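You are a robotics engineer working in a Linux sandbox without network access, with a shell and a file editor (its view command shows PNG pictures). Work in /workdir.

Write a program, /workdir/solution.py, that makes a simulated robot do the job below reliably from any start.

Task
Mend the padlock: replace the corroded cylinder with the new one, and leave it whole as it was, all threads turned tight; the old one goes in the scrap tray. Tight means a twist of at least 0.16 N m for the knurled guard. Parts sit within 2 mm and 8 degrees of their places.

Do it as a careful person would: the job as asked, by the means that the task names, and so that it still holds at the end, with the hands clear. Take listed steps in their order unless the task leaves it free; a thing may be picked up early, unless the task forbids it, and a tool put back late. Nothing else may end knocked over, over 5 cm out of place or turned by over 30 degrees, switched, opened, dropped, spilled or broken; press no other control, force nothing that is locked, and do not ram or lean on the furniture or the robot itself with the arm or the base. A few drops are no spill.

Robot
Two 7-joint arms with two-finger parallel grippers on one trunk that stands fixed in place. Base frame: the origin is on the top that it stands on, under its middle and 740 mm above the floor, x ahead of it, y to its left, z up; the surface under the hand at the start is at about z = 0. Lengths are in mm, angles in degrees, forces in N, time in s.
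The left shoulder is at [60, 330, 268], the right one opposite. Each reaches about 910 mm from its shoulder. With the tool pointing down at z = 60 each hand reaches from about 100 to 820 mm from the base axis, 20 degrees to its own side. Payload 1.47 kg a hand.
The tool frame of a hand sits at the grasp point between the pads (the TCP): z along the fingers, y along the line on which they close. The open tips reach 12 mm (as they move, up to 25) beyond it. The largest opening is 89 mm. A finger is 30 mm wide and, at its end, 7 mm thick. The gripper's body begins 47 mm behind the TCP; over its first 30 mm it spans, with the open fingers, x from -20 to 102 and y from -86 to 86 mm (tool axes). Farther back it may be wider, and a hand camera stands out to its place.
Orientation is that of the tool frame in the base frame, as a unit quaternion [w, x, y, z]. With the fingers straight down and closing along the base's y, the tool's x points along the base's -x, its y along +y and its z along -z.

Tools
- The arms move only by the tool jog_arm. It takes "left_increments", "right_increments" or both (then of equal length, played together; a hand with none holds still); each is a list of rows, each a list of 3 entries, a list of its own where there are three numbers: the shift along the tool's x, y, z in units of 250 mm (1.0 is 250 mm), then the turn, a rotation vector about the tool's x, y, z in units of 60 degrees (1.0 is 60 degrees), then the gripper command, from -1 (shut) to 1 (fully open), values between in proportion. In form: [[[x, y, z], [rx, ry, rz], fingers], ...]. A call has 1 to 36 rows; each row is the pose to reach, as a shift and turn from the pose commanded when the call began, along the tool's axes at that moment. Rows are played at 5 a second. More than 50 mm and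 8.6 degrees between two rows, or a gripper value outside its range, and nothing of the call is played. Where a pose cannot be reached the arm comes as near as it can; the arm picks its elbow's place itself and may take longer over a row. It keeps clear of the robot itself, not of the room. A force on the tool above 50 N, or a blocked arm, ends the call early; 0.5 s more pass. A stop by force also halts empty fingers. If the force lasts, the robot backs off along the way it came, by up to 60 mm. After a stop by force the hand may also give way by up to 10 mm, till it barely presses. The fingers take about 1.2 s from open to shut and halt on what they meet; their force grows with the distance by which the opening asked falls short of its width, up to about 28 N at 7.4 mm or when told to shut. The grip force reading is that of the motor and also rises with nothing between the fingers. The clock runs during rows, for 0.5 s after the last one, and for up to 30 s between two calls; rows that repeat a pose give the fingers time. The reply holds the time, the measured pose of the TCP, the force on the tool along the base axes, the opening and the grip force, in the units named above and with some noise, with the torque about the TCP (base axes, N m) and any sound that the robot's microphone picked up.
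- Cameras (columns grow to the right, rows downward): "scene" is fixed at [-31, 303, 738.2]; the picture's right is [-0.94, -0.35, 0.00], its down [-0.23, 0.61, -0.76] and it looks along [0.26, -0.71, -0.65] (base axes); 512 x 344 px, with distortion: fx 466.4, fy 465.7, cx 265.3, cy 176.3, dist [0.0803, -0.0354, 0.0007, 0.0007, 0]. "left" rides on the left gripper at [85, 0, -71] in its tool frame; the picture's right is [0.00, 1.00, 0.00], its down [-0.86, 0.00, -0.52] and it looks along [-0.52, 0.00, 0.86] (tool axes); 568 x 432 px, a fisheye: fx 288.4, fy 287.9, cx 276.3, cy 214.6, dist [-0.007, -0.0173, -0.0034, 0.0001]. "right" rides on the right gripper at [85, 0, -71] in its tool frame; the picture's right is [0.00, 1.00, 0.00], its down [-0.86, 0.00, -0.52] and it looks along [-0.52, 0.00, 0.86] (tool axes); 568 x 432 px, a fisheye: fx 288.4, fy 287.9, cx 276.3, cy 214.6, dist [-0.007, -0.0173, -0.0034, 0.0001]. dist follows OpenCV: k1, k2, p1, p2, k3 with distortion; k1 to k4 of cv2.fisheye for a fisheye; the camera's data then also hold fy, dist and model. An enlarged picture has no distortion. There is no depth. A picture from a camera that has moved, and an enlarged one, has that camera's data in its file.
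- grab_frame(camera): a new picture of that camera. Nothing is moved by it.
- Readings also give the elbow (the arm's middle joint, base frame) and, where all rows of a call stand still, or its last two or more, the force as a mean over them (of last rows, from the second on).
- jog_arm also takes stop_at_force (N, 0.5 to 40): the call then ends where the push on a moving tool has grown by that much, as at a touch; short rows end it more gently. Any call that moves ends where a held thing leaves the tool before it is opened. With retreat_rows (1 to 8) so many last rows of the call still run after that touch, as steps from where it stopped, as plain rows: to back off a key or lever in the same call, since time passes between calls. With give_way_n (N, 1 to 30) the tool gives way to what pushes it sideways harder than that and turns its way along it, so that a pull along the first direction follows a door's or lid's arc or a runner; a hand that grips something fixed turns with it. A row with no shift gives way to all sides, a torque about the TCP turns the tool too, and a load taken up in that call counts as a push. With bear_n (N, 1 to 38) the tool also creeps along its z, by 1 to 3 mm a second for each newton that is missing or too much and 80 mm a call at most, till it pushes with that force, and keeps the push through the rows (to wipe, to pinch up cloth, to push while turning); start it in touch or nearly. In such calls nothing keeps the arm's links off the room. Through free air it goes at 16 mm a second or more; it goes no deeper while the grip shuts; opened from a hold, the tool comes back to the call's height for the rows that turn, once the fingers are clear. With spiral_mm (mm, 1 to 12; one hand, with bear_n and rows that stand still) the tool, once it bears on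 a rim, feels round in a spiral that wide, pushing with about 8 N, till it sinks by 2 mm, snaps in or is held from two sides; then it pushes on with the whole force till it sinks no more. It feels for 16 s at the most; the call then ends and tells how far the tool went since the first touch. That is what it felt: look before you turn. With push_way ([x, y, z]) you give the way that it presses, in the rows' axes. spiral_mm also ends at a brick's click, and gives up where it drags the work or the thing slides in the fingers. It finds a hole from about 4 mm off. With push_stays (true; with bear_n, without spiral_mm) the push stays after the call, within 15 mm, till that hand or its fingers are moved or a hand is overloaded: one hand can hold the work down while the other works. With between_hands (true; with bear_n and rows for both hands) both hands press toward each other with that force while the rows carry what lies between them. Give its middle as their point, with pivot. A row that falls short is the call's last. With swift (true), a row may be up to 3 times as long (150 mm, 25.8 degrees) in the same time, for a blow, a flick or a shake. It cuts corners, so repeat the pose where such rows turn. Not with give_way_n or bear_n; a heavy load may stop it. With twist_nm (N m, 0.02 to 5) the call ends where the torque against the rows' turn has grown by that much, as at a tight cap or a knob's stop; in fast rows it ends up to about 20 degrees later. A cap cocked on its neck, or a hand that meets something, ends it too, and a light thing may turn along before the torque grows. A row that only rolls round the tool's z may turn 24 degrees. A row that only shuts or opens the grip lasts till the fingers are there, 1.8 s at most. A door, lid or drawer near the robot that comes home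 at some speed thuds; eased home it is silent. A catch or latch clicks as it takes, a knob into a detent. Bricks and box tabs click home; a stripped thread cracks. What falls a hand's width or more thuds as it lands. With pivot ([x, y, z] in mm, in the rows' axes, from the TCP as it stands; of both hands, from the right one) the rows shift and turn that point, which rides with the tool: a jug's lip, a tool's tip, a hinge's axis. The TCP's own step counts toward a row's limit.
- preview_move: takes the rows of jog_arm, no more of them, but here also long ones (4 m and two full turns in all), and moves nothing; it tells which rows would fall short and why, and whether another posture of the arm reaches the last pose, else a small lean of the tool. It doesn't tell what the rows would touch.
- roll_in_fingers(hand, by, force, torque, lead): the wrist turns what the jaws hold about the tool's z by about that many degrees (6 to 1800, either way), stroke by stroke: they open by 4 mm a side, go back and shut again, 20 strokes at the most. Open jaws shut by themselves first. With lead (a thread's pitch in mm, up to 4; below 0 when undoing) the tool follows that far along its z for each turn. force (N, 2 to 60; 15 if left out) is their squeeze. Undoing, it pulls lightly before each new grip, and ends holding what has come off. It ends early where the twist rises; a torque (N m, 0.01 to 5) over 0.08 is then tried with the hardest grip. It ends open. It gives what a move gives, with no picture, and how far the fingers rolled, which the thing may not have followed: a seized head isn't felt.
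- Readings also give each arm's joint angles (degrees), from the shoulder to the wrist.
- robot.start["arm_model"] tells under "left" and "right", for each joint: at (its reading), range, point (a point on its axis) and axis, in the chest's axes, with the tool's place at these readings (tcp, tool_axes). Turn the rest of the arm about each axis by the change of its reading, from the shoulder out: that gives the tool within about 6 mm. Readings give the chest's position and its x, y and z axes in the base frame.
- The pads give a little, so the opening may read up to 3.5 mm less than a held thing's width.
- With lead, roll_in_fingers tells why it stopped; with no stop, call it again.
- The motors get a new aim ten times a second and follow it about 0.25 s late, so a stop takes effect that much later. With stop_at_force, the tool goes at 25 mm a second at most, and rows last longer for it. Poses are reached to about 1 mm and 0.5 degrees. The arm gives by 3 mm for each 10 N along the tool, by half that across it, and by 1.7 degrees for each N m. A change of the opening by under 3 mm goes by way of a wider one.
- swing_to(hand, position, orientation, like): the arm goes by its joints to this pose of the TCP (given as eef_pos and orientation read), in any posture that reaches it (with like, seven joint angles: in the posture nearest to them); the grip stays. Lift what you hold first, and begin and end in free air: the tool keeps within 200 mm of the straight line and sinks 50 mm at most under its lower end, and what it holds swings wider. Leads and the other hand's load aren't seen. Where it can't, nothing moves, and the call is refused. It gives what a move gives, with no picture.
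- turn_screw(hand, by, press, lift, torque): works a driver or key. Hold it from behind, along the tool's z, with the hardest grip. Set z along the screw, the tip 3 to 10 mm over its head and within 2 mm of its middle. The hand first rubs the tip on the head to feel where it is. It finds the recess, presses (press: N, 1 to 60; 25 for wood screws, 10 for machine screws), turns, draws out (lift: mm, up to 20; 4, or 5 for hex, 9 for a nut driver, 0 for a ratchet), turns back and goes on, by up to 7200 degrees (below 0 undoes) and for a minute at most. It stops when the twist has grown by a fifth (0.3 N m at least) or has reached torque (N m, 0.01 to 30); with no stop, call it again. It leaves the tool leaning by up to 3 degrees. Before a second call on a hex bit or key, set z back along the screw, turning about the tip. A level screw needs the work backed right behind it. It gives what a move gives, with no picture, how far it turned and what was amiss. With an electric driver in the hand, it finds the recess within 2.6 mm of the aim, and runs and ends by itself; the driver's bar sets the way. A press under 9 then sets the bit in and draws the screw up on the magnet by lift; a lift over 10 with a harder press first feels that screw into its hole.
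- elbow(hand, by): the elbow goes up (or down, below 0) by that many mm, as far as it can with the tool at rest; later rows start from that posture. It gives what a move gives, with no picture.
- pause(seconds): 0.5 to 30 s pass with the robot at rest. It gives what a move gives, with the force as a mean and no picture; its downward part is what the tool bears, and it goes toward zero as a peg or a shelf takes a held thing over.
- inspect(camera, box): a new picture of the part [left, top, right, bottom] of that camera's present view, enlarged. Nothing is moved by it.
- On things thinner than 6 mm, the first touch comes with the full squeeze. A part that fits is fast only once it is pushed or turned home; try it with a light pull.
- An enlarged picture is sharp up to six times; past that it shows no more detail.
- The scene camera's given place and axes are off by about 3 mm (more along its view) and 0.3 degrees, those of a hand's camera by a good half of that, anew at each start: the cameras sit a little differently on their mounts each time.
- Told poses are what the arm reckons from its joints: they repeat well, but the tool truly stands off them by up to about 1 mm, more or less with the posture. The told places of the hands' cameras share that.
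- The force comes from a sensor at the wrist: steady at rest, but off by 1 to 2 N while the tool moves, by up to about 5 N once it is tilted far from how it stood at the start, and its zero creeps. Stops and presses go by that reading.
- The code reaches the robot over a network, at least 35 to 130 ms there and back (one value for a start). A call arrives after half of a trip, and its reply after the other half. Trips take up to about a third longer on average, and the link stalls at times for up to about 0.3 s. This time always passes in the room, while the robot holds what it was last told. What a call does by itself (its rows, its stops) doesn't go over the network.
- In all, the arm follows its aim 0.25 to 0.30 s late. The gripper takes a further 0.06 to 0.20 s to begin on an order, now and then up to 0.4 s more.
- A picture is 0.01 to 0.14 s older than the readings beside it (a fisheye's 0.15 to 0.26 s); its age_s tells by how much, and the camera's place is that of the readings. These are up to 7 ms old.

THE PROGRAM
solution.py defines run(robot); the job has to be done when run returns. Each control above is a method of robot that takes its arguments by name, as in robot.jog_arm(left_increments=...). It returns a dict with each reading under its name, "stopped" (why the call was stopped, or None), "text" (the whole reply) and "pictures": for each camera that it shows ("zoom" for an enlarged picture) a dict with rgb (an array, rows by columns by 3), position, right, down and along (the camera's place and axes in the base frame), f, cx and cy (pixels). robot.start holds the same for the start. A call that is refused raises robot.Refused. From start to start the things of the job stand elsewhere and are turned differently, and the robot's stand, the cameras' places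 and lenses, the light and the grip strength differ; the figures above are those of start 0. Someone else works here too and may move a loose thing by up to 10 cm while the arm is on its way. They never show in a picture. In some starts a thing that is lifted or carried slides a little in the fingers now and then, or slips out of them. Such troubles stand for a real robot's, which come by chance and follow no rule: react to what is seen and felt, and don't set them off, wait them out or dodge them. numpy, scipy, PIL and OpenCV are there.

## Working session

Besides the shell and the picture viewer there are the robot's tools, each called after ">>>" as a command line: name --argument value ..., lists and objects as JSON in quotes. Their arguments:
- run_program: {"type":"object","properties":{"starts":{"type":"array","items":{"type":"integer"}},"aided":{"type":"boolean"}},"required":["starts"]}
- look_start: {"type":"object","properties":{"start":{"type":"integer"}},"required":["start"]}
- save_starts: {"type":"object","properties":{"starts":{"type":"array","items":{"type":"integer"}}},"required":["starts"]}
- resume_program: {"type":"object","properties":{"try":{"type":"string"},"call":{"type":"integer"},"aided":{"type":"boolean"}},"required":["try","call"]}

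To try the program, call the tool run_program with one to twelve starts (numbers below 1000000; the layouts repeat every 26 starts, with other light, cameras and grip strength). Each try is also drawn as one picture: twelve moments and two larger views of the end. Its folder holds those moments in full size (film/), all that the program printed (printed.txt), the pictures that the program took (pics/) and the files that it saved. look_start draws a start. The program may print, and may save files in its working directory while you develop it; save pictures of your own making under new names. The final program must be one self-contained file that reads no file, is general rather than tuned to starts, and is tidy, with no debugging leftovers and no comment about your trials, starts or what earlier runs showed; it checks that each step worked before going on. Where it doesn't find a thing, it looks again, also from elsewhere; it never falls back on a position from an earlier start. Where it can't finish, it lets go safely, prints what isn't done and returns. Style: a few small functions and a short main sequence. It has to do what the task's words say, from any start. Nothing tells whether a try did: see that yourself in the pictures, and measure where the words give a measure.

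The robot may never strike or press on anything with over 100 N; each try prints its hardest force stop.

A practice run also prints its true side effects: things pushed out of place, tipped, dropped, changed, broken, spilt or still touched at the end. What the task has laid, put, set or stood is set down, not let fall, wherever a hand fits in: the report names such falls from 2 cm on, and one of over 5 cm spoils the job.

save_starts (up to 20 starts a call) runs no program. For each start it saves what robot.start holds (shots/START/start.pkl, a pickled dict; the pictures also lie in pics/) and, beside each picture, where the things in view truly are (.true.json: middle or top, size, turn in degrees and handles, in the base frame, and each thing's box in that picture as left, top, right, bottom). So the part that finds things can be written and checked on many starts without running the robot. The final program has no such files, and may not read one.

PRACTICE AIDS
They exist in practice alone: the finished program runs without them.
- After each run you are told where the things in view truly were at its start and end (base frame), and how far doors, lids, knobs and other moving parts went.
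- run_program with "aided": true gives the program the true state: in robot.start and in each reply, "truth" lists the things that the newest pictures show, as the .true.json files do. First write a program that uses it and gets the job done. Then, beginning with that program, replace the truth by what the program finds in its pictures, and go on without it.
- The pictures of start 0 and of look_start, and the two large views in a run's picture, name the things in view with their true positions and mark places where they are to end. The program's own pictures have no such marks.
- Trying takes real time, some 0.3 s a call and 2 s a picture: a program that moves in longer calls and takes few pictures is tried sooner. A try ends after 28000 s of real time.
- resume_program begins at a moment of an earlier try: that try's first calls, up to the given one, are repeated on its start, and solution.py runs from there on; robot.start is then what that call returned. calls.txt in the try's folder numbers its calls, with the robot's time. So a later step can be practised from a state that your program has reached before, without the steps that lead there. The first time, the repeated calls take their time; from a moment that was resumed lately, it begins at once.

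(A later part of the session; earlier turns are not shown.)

View /workdir/runs/002_start1/pics/000_scene.png

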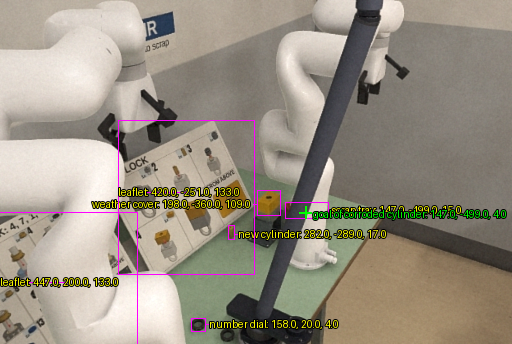

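```bash
cd /workdir; mkdir -p dev; cat > dev/tab.py <<'E'
import json,pickle,glob,numpy as np
from PIL import Image
for s in range(26):
    th={}
    for c in ('scene','left','right'):
        for t in json.load(open(f'shots/{s}/pics/000_{c}.true.json'))['things']:
            th[t['name']]=t
    d=pickle.load(open(f'shots/{s}/start.pkl','rb'))
    print(s,'L',d['left_eef_pos'],'R',d['right_eef_pos'],'cam',d['pictures']['scene']['position'],d['chest position'], d['left_orientation'],d['right_orientation'])
    for n,t in sorted(th.items()):
        print('    ',n,t.get('centre',t.get('top')),t['size'],t['yaw'],t.get('tilt'))
for c in ('scene','left','right'):
  for k in range(3):
    ims=[Image.open(f'shots/{s}/pics/000_{c}.png') for s in range(9*k,min(26,9*k+9))]
    w,h=ims[0].size
    M=Image.new('RGB',(3*w,3*h))
    for i,im in enumerate(ims): M.paste(im,((i%3)*w,(i//3)*h))
    M.save(f'dev/m_{c}{k}.png')
E
python3 dev/tab.py
```

```text
0 L [315.4, -56.3, 381.6] R [365.7, -509.6, 309.9] cam [-31.  303.  738.2] [0.1, -0.2, 268.0] [0.0, 0.0, 1.0, 0.0] [0.001, 0.0, 1.0, 0.0]
     corroded cylinder [198.0, -260.0, 103.0] [20.0, 15.0, 34.0] -90.0 0
     knurled guard [198.0, -260.0, 112.0] [34.0, 34.0, 23.0] -90.0 0
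     knurled nut [253.0, 105.0, 5.0] [33.0, 33.0, 10.0] -90.0 0
     leaflet [467.0, -247.0, 133.0] [420.0, 193.0, 265.0] -88.0 0
     new cylinder [110.0, -165.0, 17.0] [20.0, 15.0, 34.0] -114.0 0
     number dial [158.0, 120.0, 4.0] [32.0, 32.0, 8.0] 10.0 0
     padlock body [198.0, -260.0, 58.0] [64.0, 40.0, 99.0] -90.0 0
     scrap [285.0, -407.0, 4.0] [104.0, 79.0] -94.0 None
     scrap tray [285.0, -407.0, 15.0] [110.0, 85.0, 30.0] -94.0 0
     weather cover [198.0, -260.0, 109.0] [64.0, 40.0, 34.0] -90.0 0
1 L [319.1, -27.8, 398.5] R [68.3, -730.4, 334.7] cam [-367.9  589.4  834.3] [0.0, -0.1, 268.0] [0.0, 0.0, 1.0, 0.0] [0.0, 0.0, 1.0, 0.0]
     corroded cylinder [198.0, -360.0, 103.0] [20.0, 15.0, 34.0] -90.0 0
     knurled guard [198.0, -360.0, 112.0] [34.0, 34.0, 23.0] -90.0 0
     knurled nut [253.0, 5.0, 5.0] [33.0, 33.0, 10.0] -90.0 0
     leaflet [447.0, 200.0, 133.0] [420.0, 193.0, 265.0] -90.0 0
     new cylinder [282.0, -289.0, 17.0] [20.0, 15.0, 34.0] 122.0 0
     number dial [158.0, 95.0, 4.0] [32.0, 32.0, 8.0] 175.0 0
     scrap [147.0, -499.0, 4.0] [104.0, 79.0] -130.0 None
     scrap tray [147.0, -499.0, 15.0] [110.0, 85.0, 30.0] -130.0 0
     steel collar [248.0, 85.0, 4.0] [28.0, 28.0, 8.0] -90.0 0
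     weather cover [198.0, -360.0, 109.0] [64.0, 40.0, 34.0] -90.0 0
2 L [317.6, -41.6, 380.2] R [68.2, -730.4, 329.5] cam [-114.8  -41.2  786.5] [0.1, -0.1, 268.1] [0.0, 0.0, 1.0, 0.0] [0.0, 0.0, 1.0, 0.0]
     corroded cylinder [198.0, -360.0, 103.0] [20.0, 15.0, 34.0] -90.0 0
     knurled guard [198.0, -360.0, 112.0] [34.0, 34.0, 23.0] -90.0 0
     knurled nut [253.0, 5.0, 5.0] [33.0, 33.0, 10.0] -90.0 0
     leaflet [447.0, 200.0, 133.0] [420.0, 193.0, 265.0] -90.0 0
     new cylinder [57.0, -208.0, 17.0] [20.0, 15.0, 34.0] -29.0 0
     number dial [83.0, 10.0, 4.0] [32.0, 32.0, 8.0] 80.0 0
     scrap [177.0, -533.0, 4.0] [104.0, 79.0] -78.0 None
     scrap tray [177.0, -533.0, 15.0] [110.0, 85.0, 30.0] -78.0 0
     steel collar [248.0, 85.0, 4.0] [28.0, 28.0, 8.0] -90.0 0
     weather cover [198.0, -360.0, 109.0] [64.0, 40.0, 34.0] -90.0 0
3 L [391.3, -10.2, 400.6] R [68.2, -730.5, 314.6] cam [-397.2  647.4  716.6] [0.0, -0.0, 268.0] [0.0, 0.0, 1.0, 0.0] [0.0, 0.0, 1.0, 0.001]
     corroded cylinder [198.0, -360.0, 103.0] [20.0, 15.0, 34.0] -90.0 0
     knurled guard [198.0, -360.0, 112.0] [34.0, 34.0, 23.0] -90.0 0
     knurled nut [253.0, 5.0, 5.0] [33.0, 33.0, 10.0] -90.0 0
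     leaflet [447.0, 200.0, 133.0] [420.0, 193.0, 265.0] -90.0 0
     new cylinder [268.0, -243.0, 17.0] [20.0, 15.0, 34.0] 19.0 0
     scrap [184.0, -529.0, 4.0] [104.0, 79.0] -100.0 None
     scrap tray [184.0, -529.0, 15.0] [110.0, 85.0, 30.0] -100.0 0
     steel collar [248.0, 85.0, 4.0] [28.0, 28.0, 8.0] -90.0 0
     weather cover [198.0, -360.0, 109.0] [64.0, 40.0, 34.0] -90.0 0
4 L [461.7, -27.6, 343.3] R [383.9, -536.2, 408.3] cam [-86.9 138.9 902.8] [0.1, -0.0, 268.0] [0.0, 0.001, 1.0, 0.0] [0.0, 0.0, 1.0, 0.001]
     corroded cylinder [198.0, -260.0, 103.0] [20.0, 15.0, 34.0] -90.0 0
     knurled guard [198.0, -260.0, 112.0] [34.0, 34.0, 23.0] -90.0 0
     knurled nut [253.0, 105.0, 5.0] [33.0, 33.0, 10.0] -90.0 0
     leaflet [447.0, 300.0, 133.0] [420.0, 193.0, 265.0] -90.0 0
     new cylinder [150.0, -71.0, 17.0] [20.0, 15.0, 34.0] -16.0 0
     padlock body [198.0, -260.0, 58.0] [64.0, 40.0, 99.0] -90.0 0
     scrap [310.0, -261.0, 4.0] [104.0, 79.0] 94.0 None
     scrap tray [310.0, -261.0, 15.0] [110.0, 85.0, 30.0] 94.0 0
     weather cover [198.0, -260.0, 109.0] [64.0, 40.0, 34.0] -90.0 0
5 L [462.5, -10.4, 335.9] R [68.1, -730.8, 306.6] cam [-97.3 375.9 651.2] [0.0, 0.2, 267.8] [0.0, 0.0, 1.0, 0.0] [0.0, 0.0, 1.0, 0.0]
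     knurled guard [198.0, -360.0, 112.0] [34.0, 34.0, 23.0] -90.0 0
     knurled nut [253.0, 5.0, 5.0] [33.0, 33.0, 10.0] -90.0 0
     leaflet [447.0, 200.0, 133.0] [420.0, 193.0, 265.0] -90.0 0
     new cylinder [181.0, -126.0, 17.0] [20.0, 15.0, 34.0] 67.0 0
     scrap [246.0, -528.0, 4.0] [104.0, 79.0] -89.0 None
     scrap tray [246.0, -528.0, 15.0] [110.0, 85.0, 30.0] -89.0 0
     steel collar [248.0, 85.0, 4.0] [28.0, 28.0, 8.0] -90.0 0
     weather cover [198.0, -360.0, 109.0] [64.0, 40.0, 34.0] -90.0 0
6 L [389.1, -41.4, 315.1] R [68.5, -730.3, 408.5] cam [  -33.5 -1192.    578.7] [0.0, 0.1, 268.2] [0.0, 0.0, 1.0, -0.001] [0.0, 0.0, 1.0, 0.0]
     corroded cylinder [198.0, -360.0, 103.0] [20.0, 15.0, 34.0] -90.0 0
     knurled guard [198.0, -360.0, 112.0] [34.0, 34.0, 23.0] -90.0 0
     knurled nut [253.0, 5.0, 5.0] [33.0, 33.0, 10.0] -90.0 0
     leaflet [447.0, 200.0, 133.0] [420.0, 193.0, 265.0] -90.0 0
     new cylinder [189.0, -211.0, 17.0] [20.0, 15.0, 34.0] 160.0 0
     number dial [83.0, 10.0, 4.0] [32.0, 32.0, 8.0] 80.0 0
     padlock body [198.0, -360.0, 58.0] [64.0, 40.0, 99.0] -90.0 0
     scrap [101.0, -519.0, 4.0] [104.0, 79.0] -112.0 None
     steel collar [248.0, 85.0, 4.0] [28.0, 28.0, 8.0] -90.0 0
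     weather cover [198.0, -360.0, 109.0] [64.0, 40.0, 34.0] -90.0 0
7 L [462.1, -24.5, 312.4] R [68.0, -730.4, 328.0] cam [-188.9  392.2  515.6] [-0.2, 0.0, 268.0] [0.0, 0.0, 1.0, 0.0] [0.0, 0.0, 1.0, -0.001]
     knurled guard [198.0, -360.0, 112.0] [34.0, 34.0, 23.0] -90.0 0
     knurled nut [253.0, 5.0, 5.0] [33.0, 33.0, 10.0] -90.0 0
     leaflet [421.0, -262.0, 133.0] [420.0, 193.0, 265.0] -85.0 0
     new cylinder [161.0, -261.0, 17.0] [20.0, 15.0, 34.0] -104.0 0
     number dial [158.0, 95.0, 4.0] [32.0, 32.0, 8.0] 175.0 0
     scrap [242.0, -552.0, 4.0] [104.0, 79.0] -96.0 None
     scrap tray [242.0, -552.0, 15.0] [110.0, 85.0, 30.0] -96.0 0
     steel collar [248.0, 85.0, 4.0] [28.0, 28.0, 8.0] -90.0 0
     weather cover [198.0, -360.0, 109.0] [64.0, 40.0, 34.0] -90.0 0
8 L [317.2, -45.7, 405.7] R [186.7, -709.7, 403.9] cam [ -281.6 -1180.4  1042.2] [-0.1, 0.0, 268.0] [-0.001, 0.001, 1.0, 0.0] [0.0, 0.0, 1.0, 0.0]
     corroded cylinder [198.0, -310.0, 103.0] [20.0, 15.0, 34.0] -90.0 0
     knurled guard [198.0, -310.0, 112.0] [34.0, 34.0, 23.0] -90.0 0
     knurled nut [253.0, 55.0, 5.0] [33.0, 33.0, 10.0] -90.0 0
     leaflet [407.0, -208.0, 133.0] [420.0, 193.0, 265.0] -82.0 0
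     new cylinder [250.0, -301.0, 17.0] [20.0, 15.0, 34.0] -63.0 0
     number dial [158.0, 70.0, 4.0] [32.0, 32.0, 8.0] 10.0 0
     padlock body [198.0, -310.0, 58.0] [64.0, 40.0, 99.0] -90.0 0
     scrap [184.0, -505.0, 4.0] [104.0, 79.0] -94.0 None
     scrap tray [184.0, -505.0, 15.0] [110.0, 85.0, 30.0] -94.0 0
     steel collar [248.0, 135.0, 4.0] [28.0, 28.0, 8.0] -90.0 0
     weather cover [198.0, -310.0, 109.0] [64.0, 40.0, 34.0] -90.0 0
9 L [388.2, -51.0, 305.4] R [68.3, -730.6, 315.5] cam [-88.5 353.8 647.1] [0.1, -0.0, 268.0] [0.0, 0.0, 1.0, 0.0] [0.0, 0.001, 1.0, -0.001]
     corroded cylinder [198.0, -360.0, 103.0] [20.0, 15.0, 34.0] -90.0 0
     knurled guard [198.0, -360.0, 112.0] [34.0, 34.0, 23.0] -90.0 0
     knurled nut [253.0, 5.0, 5.0] [33.0, 33.0, 10.0] -90.0 0
     leaflet [431.0, -380.0, 133.0] [420.0, 193.0, 265.0] -90.0 0
     new cylinder [116.0, -222.0, 17.0] [20.0, 15.0, 34.0] -11.0 0
     number dial [83.0, 85.0, 4.0] [32.0, 32.0, 8.0] -40.0 0
     padlock body [198.0, -360.0, 58.0] [64.0, 40.0, 99.0] -90.0 0
     scrap [122.0, -482.0, 4.0] [104.0, 79.0] -118.0 None
     scrap tray [122.0, -482.0, 15.0] [110.0, 85.0, 30.0] -118.0 0
     steel collar [248.0, 85.0, 4.0] [28.0, 28.0, 8.0] -90.0 0
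     weather cover [198.0, -360.0, 109.0] [64.0, 40.0, 34.0] -90.0 0
10 L [384.2, -75.7, 326.7] R [388.2, -481.2, 359.4] cam [   5.3 -892.6  748.5] [-0.1, -0.1, 268.0] [0.0, 0.0, 1.0, -0.001] [-0.001, 0.001, 1.0, -0.001]
     corroded cylinder [198.0, -260.0, 103.0] [20.0, 15.0, 34.0] -90.0 0
     knurled guard [198.0, -260.0, 112.0] [34.0, 34.0, 23.0] -90.0 0
     knurled nut [253.0, 105.0, 5.0] [33.0, 33.0, 10.0] -90.0 0
     leaflet [430.0, -167.0, 133.0] [420.0, 193.0, 265.0] -82.0 0
     new cylinder [86.0, -199.0, 17.0] [20.0, 15.0, 34.0] 83.0 0
     number dial [158.0, 120.0, 4.0] [32.0, 32.0, 8.0] 10.0 0
     padlock body [198.0, -260.0, 58.0] [64.0, 40.0, 99.0] -90.0 0
     scrap [217.0, -464.0, 4.0] [104.0, 79.0] -102.0 None
     scrap tray [217.0, -464.0, 15.0] [110.0, 85.0, 30.0] -102.0 0
     steel collar [248.0, 185.0, 4.0] [28.0, 28.0, 8.0] -90.0 0
     weather cover [198.0, -260.0, 109.0] [64.0, 40.0, 34.0] -90.0 0
11 L [389.7, -38.2, 329.9] R [379.7, -515.9, 357.4] cam [-746.8  435.7  526.6] [0.1, -0.0, 268.1] [0.0, 0.0, 1.0, 0.0] [0.001, 0.0, 1.0, 0.0]
     corroded cylinder [198.0, -260.0, 103.0] [20.0, 15.0, 34.0] -90.0 0
     knurled guard [198.0, -260.0, 112.0] [34.0, 34.0, 23.0] -90.0 0
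     knurled nut [253.0, 105.0, 5.0] [33.0, 33.0, 10.0] -90.0 0
     leaflet [447.0, 300.0, 133.0] [420.0, 193.0, 265.0] -90.0 0
     new cylinder [108.0, -243.0, 17.0] [20.0, 15.0, 34.0] 16.0 0
     number dial [158.0, 120.0, 4.0] [32.0, 32.0, 8.0] 10.0 0
     padlock body [198.0, -260.0, 58.0] [64.0, 40.0, 99.0] -90.0 0
     scrap [254.0, -433.0, 4.0] [104.0, 79.0] -114.0 None
     scrap tray [254.0, -433.0, 15.0] [110.0, 85.0, 30.0] -114.0 0
     steel collar [248.0, 185.0, 4.0] [28.0, 28.0, 8.0] -90.0 0
     weather cover [198.0, -260.0, 109.0] [64.0, 40.0, 34.0] -90.0 0
12 L [386.1, -61.9, 303.8] R [68.4, -730.5, 408.7] cam [-23.7 314.6 658. ] [-0.1, 0.0, 268.0] [0.0, 0.001, 1.0, 0.0] [0.0, 0.0, 1.0, 0.0]
     corroded cylinder [198.0, -360.0, 103.0] [20.0, 15.0, 34.0] -90.0 0
     knurled guard [198.0, -360.0, 112.0] [34.0, 34.0, 23.0] -90.0 0
     knurled nut [253.0, 5.0, 5.0] [33.0, 33.0, 10.0] -90.0 0
     leaflet [447.0, 200.0, 133.0] [420.0, 193.0, 265.0] -90.0 0
     new cylinder [295.0, -245.0, 17.0] [20.0, 15.0, 34.0] -149.0 0
     number dial [83.0, 10.0, 4.0] [32.0, 32.0, 8.0] 80.0 0
     padlock body [198.0, -360.0, 58.0] [64.0, 40.0, 99.0] -90.0 0
     scrap [211.0, -535.0, 4.0] [104.0, 79.0] -126.0 None
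     steel collar [248.0, 85.0, 4.0] [28.0, 28.0, 8.0] -90.0 0
     weather cover [198.0, -360.0, 109.0] [64.0, 40.0, 34.0] -90.0 0
13 L [386.2, -69.1, 327.9] R [400.4, -505.7, 375.8] cam [-240.   240.2  736.3] [0.0, 0.1, 268.0] [0.002, 0.001, 1.0, -0.001] [0.0, -0.001, 1.0, 0.0]
     corroded cylinder [198.0, -260.0, 103.0] [20.0, 15.0, 34.0] -90.0 0
     knurled guard [198.0, -260.0, 112.0] [34.0, 34.0, 23.0] -90.0 0
     knurled nut [253.0, 105.0, 5.0] [33.0, 33.0, 10.0] -90.0 0
     leaflet [447.0, 300.0, 133.0] [420.0, 193.0, 265.0] -90.0 0
     new cylinder [214.0, -385.0, 17.0] [20.0, 15.0, 34.0] 29.0 0
     number dial [158.0, 120.0, 4.0] [32.0, 32.0, 8.0] 10.0 0
     padlock body [198.0, -260.0, 58.0] [64.0, 40.0, 99.0] -90.0 0
     scrap [105.0, -142.0, 4.0] [104.0, 79.0] -126.0 None
     scrap tray [105.0, -142.0, 15.0] [110.0, 85.0, 30.0] -126.0 0
     steel collar [248.0, 185.0, 4.0] [28.0, 28.0, 8.0] -90.0 0
     weather cover [198.0, -260.0, 109.0] [64.0, 40.0, 34.0] -90.0 0
14 L [462.3, -18.2, 303.9] R [68.2, -730.4, 383.9] cam [ -501.9 -1066.3  1052.6] [-0.1, 0.0, 268.3] [0.0, 0.0, 1.0, 0.0] [0.0, 0.0, 1.0, 0.0]
     corroded cylinder [198.0, -410.0, 103.0] [20.0, 15.0, 34.0] -90.0 0
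     knurled nut [253.0, -45.0, 5.0] [33.0, 33.0, 10.0] -90.0 0
     leaflet [447.0, 150.0, 133.0] [420.0, 193.0, 265.0] -90.0 0
     new cylinder [131.0, -181.0, 17.0] [20.0, 15.0, 34.0] -105.0 0
     number dial [158.0, 45.0, 4.0] [32.0, 32.0, 8.0] 175.0 0
     scrap [111.0, -573.0, 4.0] [104.0, 79.0] -101.0 None
     scrap tray [111.0, -573.0, 15.0] [110.0, 85.0, 30.0] -101.0 0
     steel collar [248.0, 35.0, 4.0] [28.0, 28.0, 8.0] -90.0 0
     weather cover [198.0, -410.0, 109.0] [64.0, 40.0, 34.0] -90.0 0
15 L [387.1, -61.8, 322.6] R [68.4, -730.6, 309.8] cam [-113.2  -43.7  789.1] [0.1, -0.0, 268.1] [0.0, -0.001, 1.0, 0.0] [0.0, 0.0, 1.0, 0.0]
     corroded cylinder [198.0, -360.0, 103.0] [20.0, 15.0, 34.0] -90.0 0
     knurled guard [198.0, -360.0, 112.0] [34.0, 34.0, 23.0] -90.0 0
     knurled nut [253.0, 5.0, 5.0] [33.0, 33.0, 10.0] -90.0 0
     leaflet [417.0, -359.0, 133.0] [420.0, 193.0, 265.0] -87.0 0
     new cylinder [145.0, -204.0, 17.0] [20.0, 15.0, 34.0] 101.0 0
     number dial [83.0, 10.0, 4.0] [32.0, 32.0, 8.0] 80.0 0
     padlock body [198.0, -360.0, 58.0] [64.0, 40.0, 99.0] -90.0 0
     scrap [199.0, -533.0, 4.0] [104.0, 79.0] -57.0 None
     scrap tray [199.0, -533.0, 15.0] [110.0, 85.0, 30.0] -57.0 0
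     steel collar [248.0, 85.0, 4.0] [28.0, 28.0, 8.0] -90.0 0
     weather cover [198.0, -360.0, 109.0] [64.0, 40.0, 34.0] -90.0 0
16 L [462.9, -14.0, 347.1] R [68.5, -730.3, 358.8] cam [ -508.9 -1215.2   919.1] [0.1, 0.0, 268.0] [0.001, 0.0, 1.0, -0.001] [0.0, 0.0, 1.0, 0.0]
     knurled nut [253.0, 5.0, 5.0] [33.0, 33.0, 10.0] -90.0 0
     leaflet [459.0, -302.0, 133.0] [420.0, 193.0, 265.0] -99.0 0
     new cylinder [289.0, -358.0, 17.0] [20.0, 15.0, 34.0] -104.0 0
     scrap [106.0, -480.0, 4.0] [104.0, 79.0] -113.0 None
     scrap tray [106.0, -480.0, 15.0] [110.0, 85.0, 30.0] -113.0 0
     steel collar [248.0, 85.0, 4.0] [28.0, 28.0, 8.0] -90.0 0
     weather cover [198.0, -360.0, 109.0] [64.0, 40.0, 34.0] -90.0 0
17 L [462.8, -5.2, 349.3] R [68.2, -730.6, 340.2] cam [-458.8  648.5  687.5] [-0.1, -0.1, 268.0] [0.0, 0.0, 1.0, 0.0] [0.0, 0.0, 1.0, -0.001]
     knurled nut [253.0, 5.0, 5.0] [33.0, 33.0, 10.0] -90.0 0
     leaflet [415.0, -277.0, 133.0] [420.0, 193.0, 265.0] -85.0 0
     new cylinder [225.0, -284.0, 17.0] [20.0, 15.0, 34.0] 136.0 0
     scrap [126.0, -489.0, 4.0] [104.0, 79.0] -115.0 None
     scrap tray [126.0, -489.0, 15.0] [110.0, 85.0, 30.0] -115.0 0
     steel collar [248.0, 85.0, 4.0] [28.0, 28.0, 8.0] -90.0 0
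     weather cover [198.0, -360.0, 109.0] [64.0, 40.0, 34.0] -90.0 0
18 L [384.5, -71.9, 361.9] R [68.5, -730.1, 403.7] cam [-269.1 -878.3  882.1] [0.1, -0.1, 268.2] [0.0, 0.001, 1.0, 0.001] [0.001, 0.0, 1.0, -0.001]
     corroded cylinder [198.0, -360.0, 103.0] [20.0, 15.0, 34.0] -90.0 0
     knurled guard [198.0, -360.0, 112.0] [34.0, 34.0, 23.0] -90.0 0
     knurled nut [253.0, 5.0, 5.0] [33.0, 33.0, 10.0] -90.0 0
     leaflet [447.0, 200.0, 133.0] [420.0, 193.0, 265.0] -90.0 0
     new cylinder [237.0, -248.0, 17.0] [20.0, 15.0, 34.0] -129.0 0
     number dial [158.0, 20.0, 4.0] [32.0, 32.0, 8.0] 10.0 0
     padlock body [198.0, -360.0, 58.0] [64.0, 40.0, 99.0] -90.0 0
     scrap [80.0, -490.0, 4.0] [104.0, 79.0] -65.0 None
     steel collar [248.0, 85.0, 4.0] [28.0, 28.0, 8.0] -90.0 0
     weather cover [198.0, -360.0, 109.0] [64.0, 40.0, 34.0] -90.0 0
19 L [318.0, -40.0, 412.3] R [280.6, -421.2, 315.4] cam [-195.5  362.1  712.8] [0.1, 0.1, 267.9] [0.0, 0.0, 1.0, 0.0] [-0.001, 0.001, 1.0, 0.001]
     corroded cylinder [198.0, -260.0, 103.0] [20.0, 15.0, 34.0] -90.0 0
     knurled guard [198.0, -260.0, 112.0] [34.0, 34.0, 23.0] -90.0 0
     knurled nut [253.0, 105.0, 5.0] [33.0, 33.0, 10.0] -90.0 0
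     leaflet [382.0, -163.0, 133.0] [420.0, 193.0, 265.0] -86.0 0
     new cylinder [63.0, -205.0, 17.0] [20.0, 15.0, 34.0] 80.0 0
     padlock body [198.0, -260.0, 58.0] [64.0, 40.0, 99.0] -90.0 0
     scrap [192.0, -436.0, 4.0] [104.0, 79.0] -103.0 None
     scrap tray [192.0, -436.0, 15.0] [110.0, 85.0, 30.0] -103.0 0
     weather cover [198.0, -260.0, 109.0] [64.0, 40.0, 34.0] -90.0 0
20 L [317.6, -41.1, 385.0] R [68.3, -730.6, 361.4] cam [-189.3  338.1  559.9] [0.2, 0.2, 267.9] [0.0, 0.0, 1.0, 0.0] [0.0, 0.001, 1.0, 0.0]
     corroded cylinder [198.0, -310.0, 103.0] [20.0, 15.0, 34.0] -90.0 0
     knurled guard [198.0, -310.0, 112.0] [34.0, 34.0, 23.0] -90.0 0
     knurled nut [253.0, 55.0, 5.0] [33.0, 33.0, 10.0] -90.0 0
     leaflet [447.0, 250.0, 133.0] [420.0, 193.0, 265.0] -90.0 0
     new cylinder [145.0, -212.0, 17.0] [20.0, 15.0, 34.0] -15.0 0
     number dial [158.0, 70.0, 4.0] [32.0, 32.0, 8.0] 10.0 0
     padlock body [198.0, -310.0, 58.0] [64.0, 40.0, 99.0] -90.0 0
     scrap [190.0, -490.0, 4.0] [104.0, 79.0] -130.0 None
     scrap tray [190.0, -490.0, 15.0] [110.0, 85.0, 30.0] -130.0 0
     steel collar [248.0, 135.0, 4.0] [28.0, 28.0, 8.0] -90.0 0
     weather cover [198.0, -310.0, 109.0] [64.0, 40.0, 34.0] -90.0 0
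21 L [462.0, -23.2, 358.0] R [67.7, -730.7, 364.0] cam [ -228.8 -1137.7   520.1] [0.0, 0.0, 268.1] [0.0, 0.0, 1.0, 0.0] [0.0, 0.0, 1.0, -0.001]
     corroded cylinder [198.0, -310.0, 103.0] [20.0, 15.0, 34.0] -90.0 0
     knurled guard [198.0, -310.0, 112.0] [34.0, 34.0, 23.0] -90.0 0
     knurled nut [253.0, 55.0, 5.0] [33.0, 33.0, 10.0] -90.0 0
     leaflet [447.0, 250.0, 133.0] [420.0, 193.0, 265.0] -90.0 0
     new cylinder [254.0, -408.0, 17.0] [20.0, 15.0, 34.0] -113.0 0
     scrap [164.0, -484.0, 4.0] [104.0, 79.0] -116.0 None
     scrap tray [164.0, -484.0, 15.0] [110.0, 85.0, 30.0] -116.0 0
     steel collar [248.0, 135.0, 4.0] [28.0, 28.0, 8.0] -90.0 0
     weather cover [198.0, -310.0, 109.0] [64.0, 40.0, 34.0] -90.0 0
22 L [388.4, -47.9, 336.8] R [68.2, -730.4, 390.9] cam [ -456.8 -1212.4   939.1] [-0.1, 0.1, 267.9] [0.0, 0.0, 1.0, 0.0] [0.0, 0.0, 1.0, 0.0]
     corroded cylinder [198.0, -360.0, 103.0] [20.0, 15.0, 34.0] -90.0 0
     knurled guard [198.0, -360.0, 112.0] [34.0, 34.0, 23.0] -90.0 0
     knurled nut [253.0, 5.0, 5.0] [33.0, 33.0, 10.0] -90.0 0
     leaflet [478.0, -381.0, 133.0] [420.0, 193.0, 265.0] -82.0 0
     new cylinder [312.0, -322.0, 17.0] [20.0, 15.0, 34.0] 61.0 0
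     number dial [158.0, 95.0, 4.0] [32.0, 32.0, 8.0] 175.0 0
     scrap [112.0, -477.0, 4.0] [104.0, 79.0] -122.0 None
     steel collar [248.0, 85.0, 4.0] [28.0, 28.0, 8.0] -90.0 0
     weather cover [198.0, -360.0, 109.0] [64.0, 40.0, 34.0] -90.0 0
23 L [462.9, -10.1, 372.0] R [68.6, -730.3, 321.1] cam [-436.2  505.7  941.9] [-0.0, -0.0, 268.0] [0.0, 0.0, 1.0, 0.0] [0.0, 0.0, 1.0, 0.0]
     corroded cylinder [198.0, -360.0, 103.0] [20.0, 15.0, 34.0] -90.0 0
     knurled guard [198.0, -360.0, 112.0] [34.0, 34.0, 23.0] -90.0 0
     knurled nut [253.0, 5.0, 5.0] [33.0, 33.0, 10.0] -90.0 0
     leaflet [447.0, 200.0, 133.0] [420.0, 193.0, 265.0] -90.0 0
     new cylinder [277.0, -224.0, 17.0] [20.0, 15.0, 34.0] 112.0 0
     scrap [126.0, -542.0, 4.0] [104.0, 79.0] -97.0 None
     scrap tray [126.0, -542.0, 15.0] [110.0, 85.0, 30.0] -97.0 0
     steel collar [248.0, 85.0, 4.0] [28.0, 28.0, 8.0] -90.0 0
     weather cover [198.0, -360.0, 109.0] [64.0, 40.0, 34.0] -90.0 0
24 L [463.0, -9.4, 311.5] R [68.9, -730.5, 400.1] cam [-265.3 -802.3  879.7] [-0.0, 0.1, 268.0] [0.0, 0.0, 1.0, 0.0] [-0.001, -0.001, 1.0, 0.0]
     corroded cylinder [198.0, -410.0, 103.0] [20.0, 15.0, 34.0] -90.0 0
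     knurled nut [253.0, -45.0, 5.0] [33.0, 33.0, 10.0] -90.0 0
     leaflet [435.0, -326.0, 133.0] [420.0, 193.0, 265.0] -100.0 0
     new cylinder [159.0, -235.0, 17.0] [20.0, 15.0, 34.0] -28.0 0
     number dial [158.0, 45.0, 4.0] [32.0, 32.0, 8.0] 175.0 0
     scrap [213.0, -611.0, 4.0] [104.0, 79.0] -99.0 None
     scrap tray [213.0, -611.0, 15.0] [110.0, 85.0, 30.0] -99.0 0
     steel collar [248.0, 35.0, 4.0] [28.0, 28.0, 8.0] -90.0 0
     weather cover [198.0, -410.0, 109.0] [64.0, 40.0, 34.0] -90.0 0
25 L [319.2, -24.8, 412.4] R [68.3, -730.5, 306.5] cam [-300.3 -926.2  774.5] [-0.0, -0.0, 267.9] [0.0, 0.0, 1.0, 0.0] [0.0, 0.0, 1.0, 0.0]
     corroded cylinder [198.0, -360.0, 103.0] [20.0, 15.0, 34.0] -90.0 0
     knurled guard [198.0, -360.0, 112.0] [34.0, 34.0, 23.0] -90.0 0
     knurled nut [253.0, 5.0, 5.0] [33.0, 33.0, 10.0] -90.0 0
     leaflet [447.0, 200.0, 133.0] [420.0, 193.0, 265.0] -90.0 0
     new cylinder [196.0, -261.0, 17.0] [20.0, 15.0, 34.0] 51.0 0
     number dial [158.0, 20.0, 4.0] [32.0, 32.0, 8.0] 10.0 0
     scrap [222.0, -537.0, 4.0] [104.0, 79.0] -97.0 None
     scrap tray [222.0, -537.0, 15.0] [110.0, 85.0, 30.0] -97.0 0
     steel collar [248.0, 85.0, 4.0] [28.0, 28.0, 8.0] -90.0 0
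     weather cover [198.0, -360.0, 109.0] [64.0, 40.0, 34.0] -90.0 0
```

View /workdir/dev/m_scene0.png

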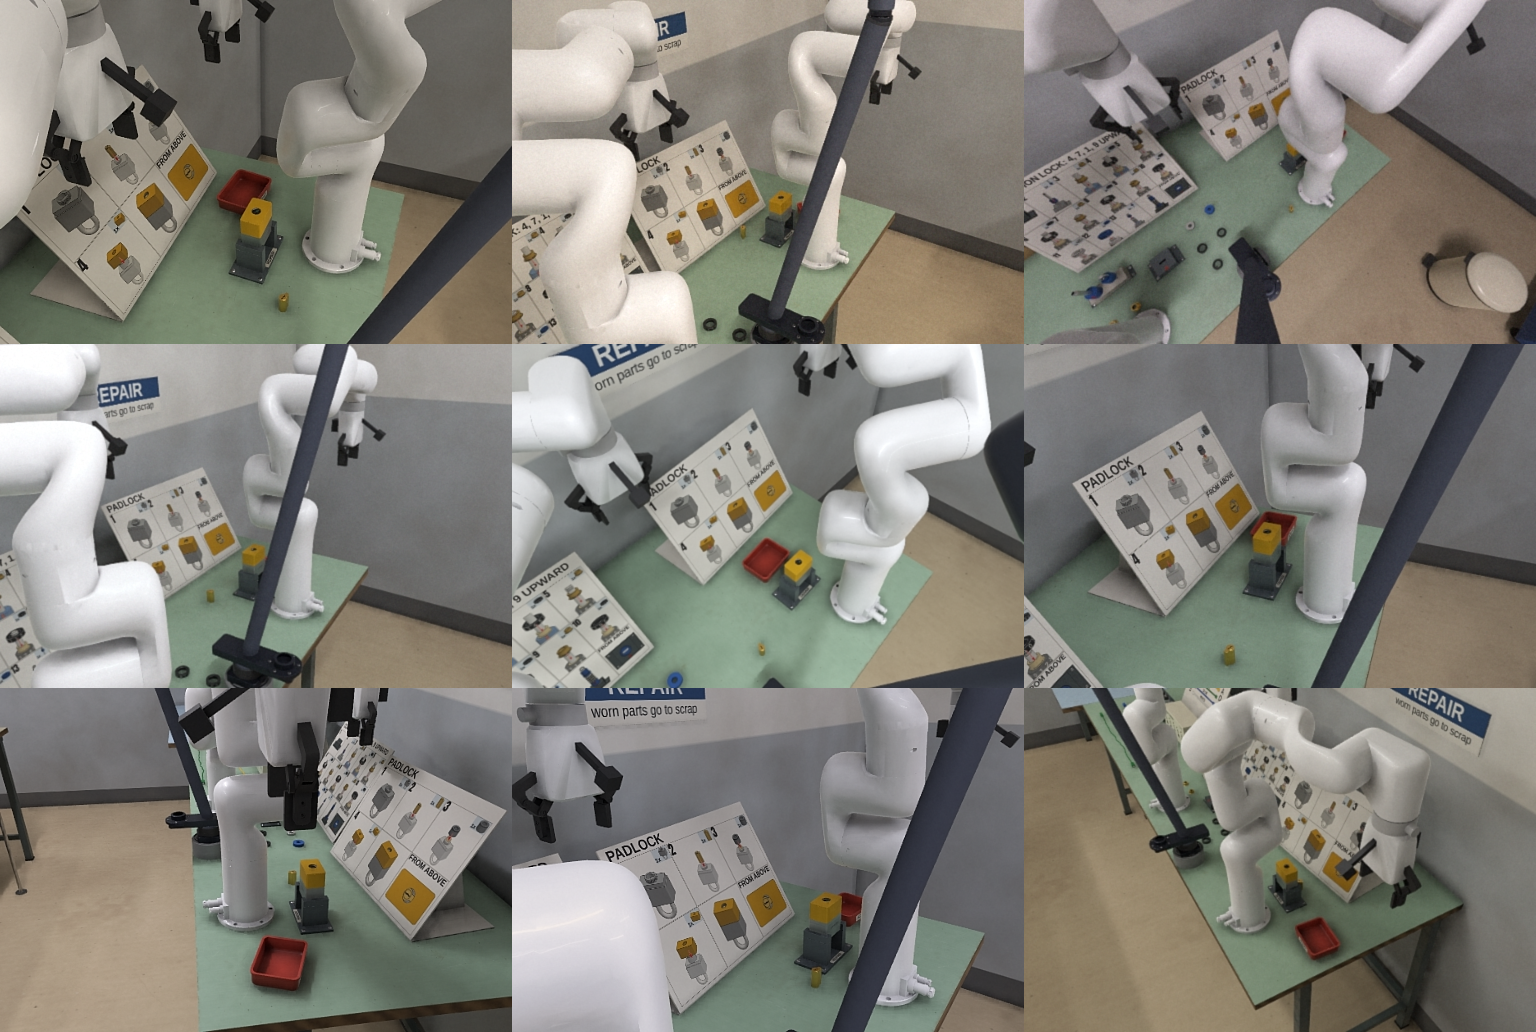

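View /workdir/dev/m_left0.png

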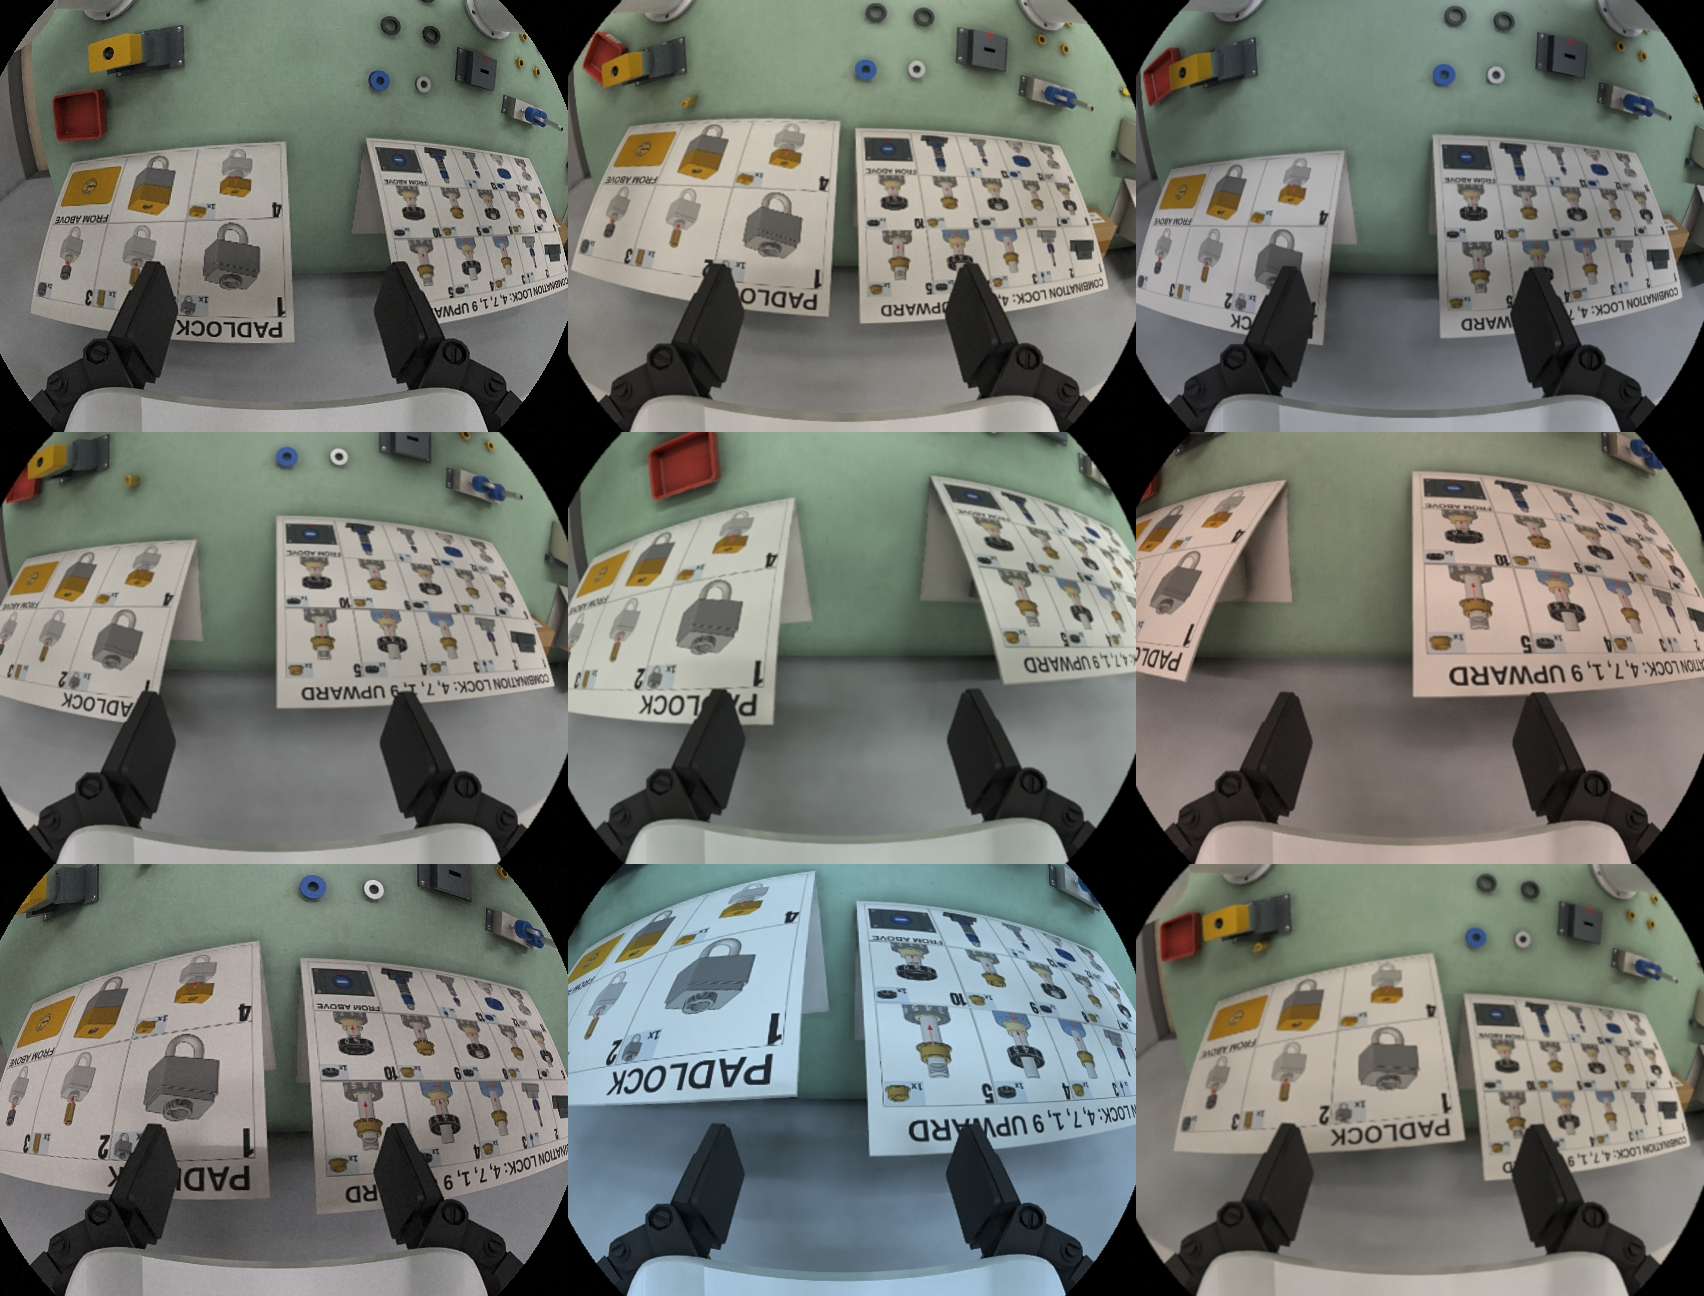

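```bash
cd /workdir; cat > dev/lib.py <<'E'
import numpy as np, cv2
from scipy.spatial.transform import Rotation as Rot

def rot_of(q):
    return Rot.from_quat([q[1], q[2], q[3], q[0]])

def quat_of(r):
    x, y, z, w = r.as_quat()
    return [float(w), float(x), float(y), float(z)]

def down(yaw, lean=0.0):
    return Rot.from_euler('z', yaw, degrees=True) * Rot.from_euler('y', 180 + lean, degrees=True)

def rows_to(p0, r0, p1, r1, grip, n):
    d = r0.inv().apply(np.asarray(p1, float) - p0) / 250
    w = np.degrees((r0.inv() * r1).as_rotvec()) / 60
    return [[list(map(float, d * k / n)), list(map(float, w * k / n)), grip] for k in range(1, n + 1)]
E
cat dev/lib.py > solution.py; cat >> solution.py <<'E'

def run(robot):
    s = robot.start
    for box in ([30,215,130,320],[90,215,190,320],[180,215,290,325],[185,140,290,225],[115,145,200,225],[45,155,135,230],[80,15,190,85]):
        r = robot.inspect(camera='left', box=box)
    print(r['text'])
    print({k:(v if k!='rgb' else v.shape) for k,v in r['pictures']['zoom'].items()})
    r = robot.inspect(camera='scene', box=[215,185,305,290])
    r = robot.inspect(camera='scene', box=[255,275,315,320])
    p0 = np.array(s['right_eef_pos']); r0 = rot_of(s['right_orientation'])
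    for y in (-260,-360,-410):
      for yaw in (0, 90, 180, -90):
        rows = rows_to(p0, r0, [198,y,250], down(yaw), 1, 1) + rows_to(p0, r0, [198,y,110], down(yaw), 1, 1)
        try:
            r = robot.preview_move(right_increments=rows)
            print(y, yaw, r['text'])
        except robot.Refused as e:
            print(y, yaw, 'refused', e)
    print(r.keys())
E
```

```text
(no output)
```

>>> run_program --starts '[0]'

```text
start 0: the program ran to its end; ended at 3 s after 21 calls; force stops 0; side effects: none; picture: runs/004_start0/film.png
truly, at the start (base frame, mm): new cylinder middle [110.0, -165.0, 17.0], turned -114.0 degrees; knurled guard middle [198.0, -260.0, 112.0], turned -90.0 degrees; weather cover middle [198.0, -260.0, 109.0], turned -90.0 degrees; corroded cylinder middle [198.0, -260.0, 103.0], turned -90.0 degrees; scrap top [285.0, -407.0, 4.0], turned -94.0 degrees; scrap tray middle [285.0, -407.0, 15.0], turned -94.0 degrees; leaflet middle [467.0, -247.0, 133.0], turned -88.0 degrees; padlock body middle [198.0, -260.0, 58.0], turned -90.0 degrees; knurled nut middle [253.0, 105.0, 5.0], turned -90.0 degrees; number dial middle [158.0, 120.0, 4.0], turned 10.0 degrees
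truly, at the end (base frame, mm): new cylinder middle [110.0, -165.0, 17.0], turned -114.0 degrees; knurled guard middle [198.0, -260.0, 112.0], turned -90.0 degrees; weather cover middle [198.0, -260.0, 109.0], turned -90.0 degrees; corroded cylinder middle [198.0, -260.0, 103.0], turned -90.0 degrees; scrap top [285.0, -407.0, 4.0], turned -94.0 degrees; scrap tray middle [285.0, -407.0, 15.0], turned -94.0 degrees; leaflet middle [467.0, -247.0, 133.0], turned -88.0 degrees; padlock body middle [198.0, -260.0, 58.0], turned -90.0 degrees; knurled nut middle [253.0, 105.0, 5.0], turned -90.0 degrees; number dial middle [158.0, 120.0, 4.0], turned 10.0 degrees
2.61 times; it has an f, cx and cy of its own
{'position': array([230.9, -56.8, 452.2]), 'right': array([-7.e-04,  1.e+00, -2.e-04]), 'down': array([8.558e-01, 7.000e-04, 5.173e-01]), 'along': array([ 5.173e-01,  2.000e-04, -8.558e-01]), 'f': 752.1, 'cx': 818.8, 'cy': 889.7, 'age_s': 0.242, 'rgb': (568, 568, 3)}
-260 0 right hand would fall short: row 2 (row 2: the arm would meet the robot's body; short by 140.0 mm and 0.0 degrees; no clear posture reaches the last pose from here; it does with the tool turned by [-11.0, 11.0, 0.0] degrees about the base axes)
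-260 90 every row is in reach
-260 180 every row is in reach
-260 -90 right hand would fall short: row 1, 2 (row 1: the arm would meet the robot's body; short by 93.0 mm and 28.0 degrees; another posture of the arm reaches the last pose)
-360 0 right hand would fall short: row 2 (row 2: the arm would meet the robot's body; short by 130.0 mm and 0.0 degrees; no clear posture reaches the last pose from here; it does with the tool turned by [-21.0, 21.0, 0.0] degrees about the base axes)
-360 90 right hand would fall short: row 2 (row 2: the arm would meet the robot's body; short by 128.0 mm and 0.0 degrees; no clear posture reaches the last pose from here; it does with the tool turned by [0.0, 15.0, 0.0] degrees about the base axes)
-360 180 every row is in reach
-360 -90 right hand would fall short: row 1, 2 (row 1: the arm would meet the robot's body; short by 41.0 mm and 16.0 degrees; no clear posture reaches the last pose from here; it does with the tool turned by [0.0, 15.0, 0.0] degrees about the base axes)
-410 0 right hand would fall short: row 2 (row 2: the arm would meet the robot's body; short by 10.0 mm and 0.0 degrees; another posture of the arm reaches the last pose)
-410 90 every row is in reach
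-410 180 every row is in reach
-410 -90 right hand would fall short: row 1, 2 (row 1: the arm would meet the other arm; short by 39.0 mm and 17.0 degrees; another posture of the arm reaches the last pose)
dict_keys(['stopped', 'text', 'right hand would fall short', 'pictures'])
```

```bash
cd /workdir; ls runs/004_start0 runs/004_start0/pics; cat runs/004_start0/calls.txt | head -30; cat > dev/mont.py <<'E'
import sys
from PIL import Image
out=sys.argv[1]; cols=int(sys.argv[2]); size=int(sys.argv[3])
ims=[Image.open(f).convert('RGB') for f in sys.argv[4:]]
ims=[im.resize((size,int(im.size[1]*size/im.size[0])),Image.LANCZOS) if im.size[0]!=size else im for im in ims]
h=max(im.size[1] for im in ims)
M=Image.new('RGB',(cols*size,h*((len(ims)+cols-1)//cols)))
for i,im in enumerate(ims): M.paste(im,((i%cols)*size,(i//cols)*h))
M.save(out)
E
python3 dev/mont.py dev/a.png 3 500 runs/004_start0/pics/*zoom*.png
```

```text
runs/004_start0:
calls.txt
film
film.png
pics
printed.txt
solution.py

runs/004_start0/pics:
000_left.json
000_left.png
000_right.json
000_right.png
000_scene.json
000_scene.png
001_zoom.json
001_zoom.png
002_zoom.json
002_zoom.png
003_zoom.json
003_zoom.png
004_zoom.json
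004_zoom.png
005_zoom.json
005_zoom.png
006_zoom.json
006_zoom.png
007_zoom.json
007_zoom.png
008_zoom.json
008_zoom.png
009_zoom.json
009_zoom.png
1 0.1 s inspect
2 0.2 s inspect
3 0.3 s inspect
4 0.5 s inspect
5 0.7 s inspect
6 0.8 s inspect
7 1.0 s inspect
8 1.1 s inspect
9 1.3 s inspect
10 1.4 s preview_move
11 1.5 s preview_move
12 1.6 s preview_move
13 1.8 s preview_move
14 1.9 s preview_move
15 2.0 s preview_move
16 2.1 s preview_move
17 2.3 s preview_move
18 2.4 s preview_move
19 2.5 s preview_move
20 2.6 s preview_move
21 2.8 s preview_move
```

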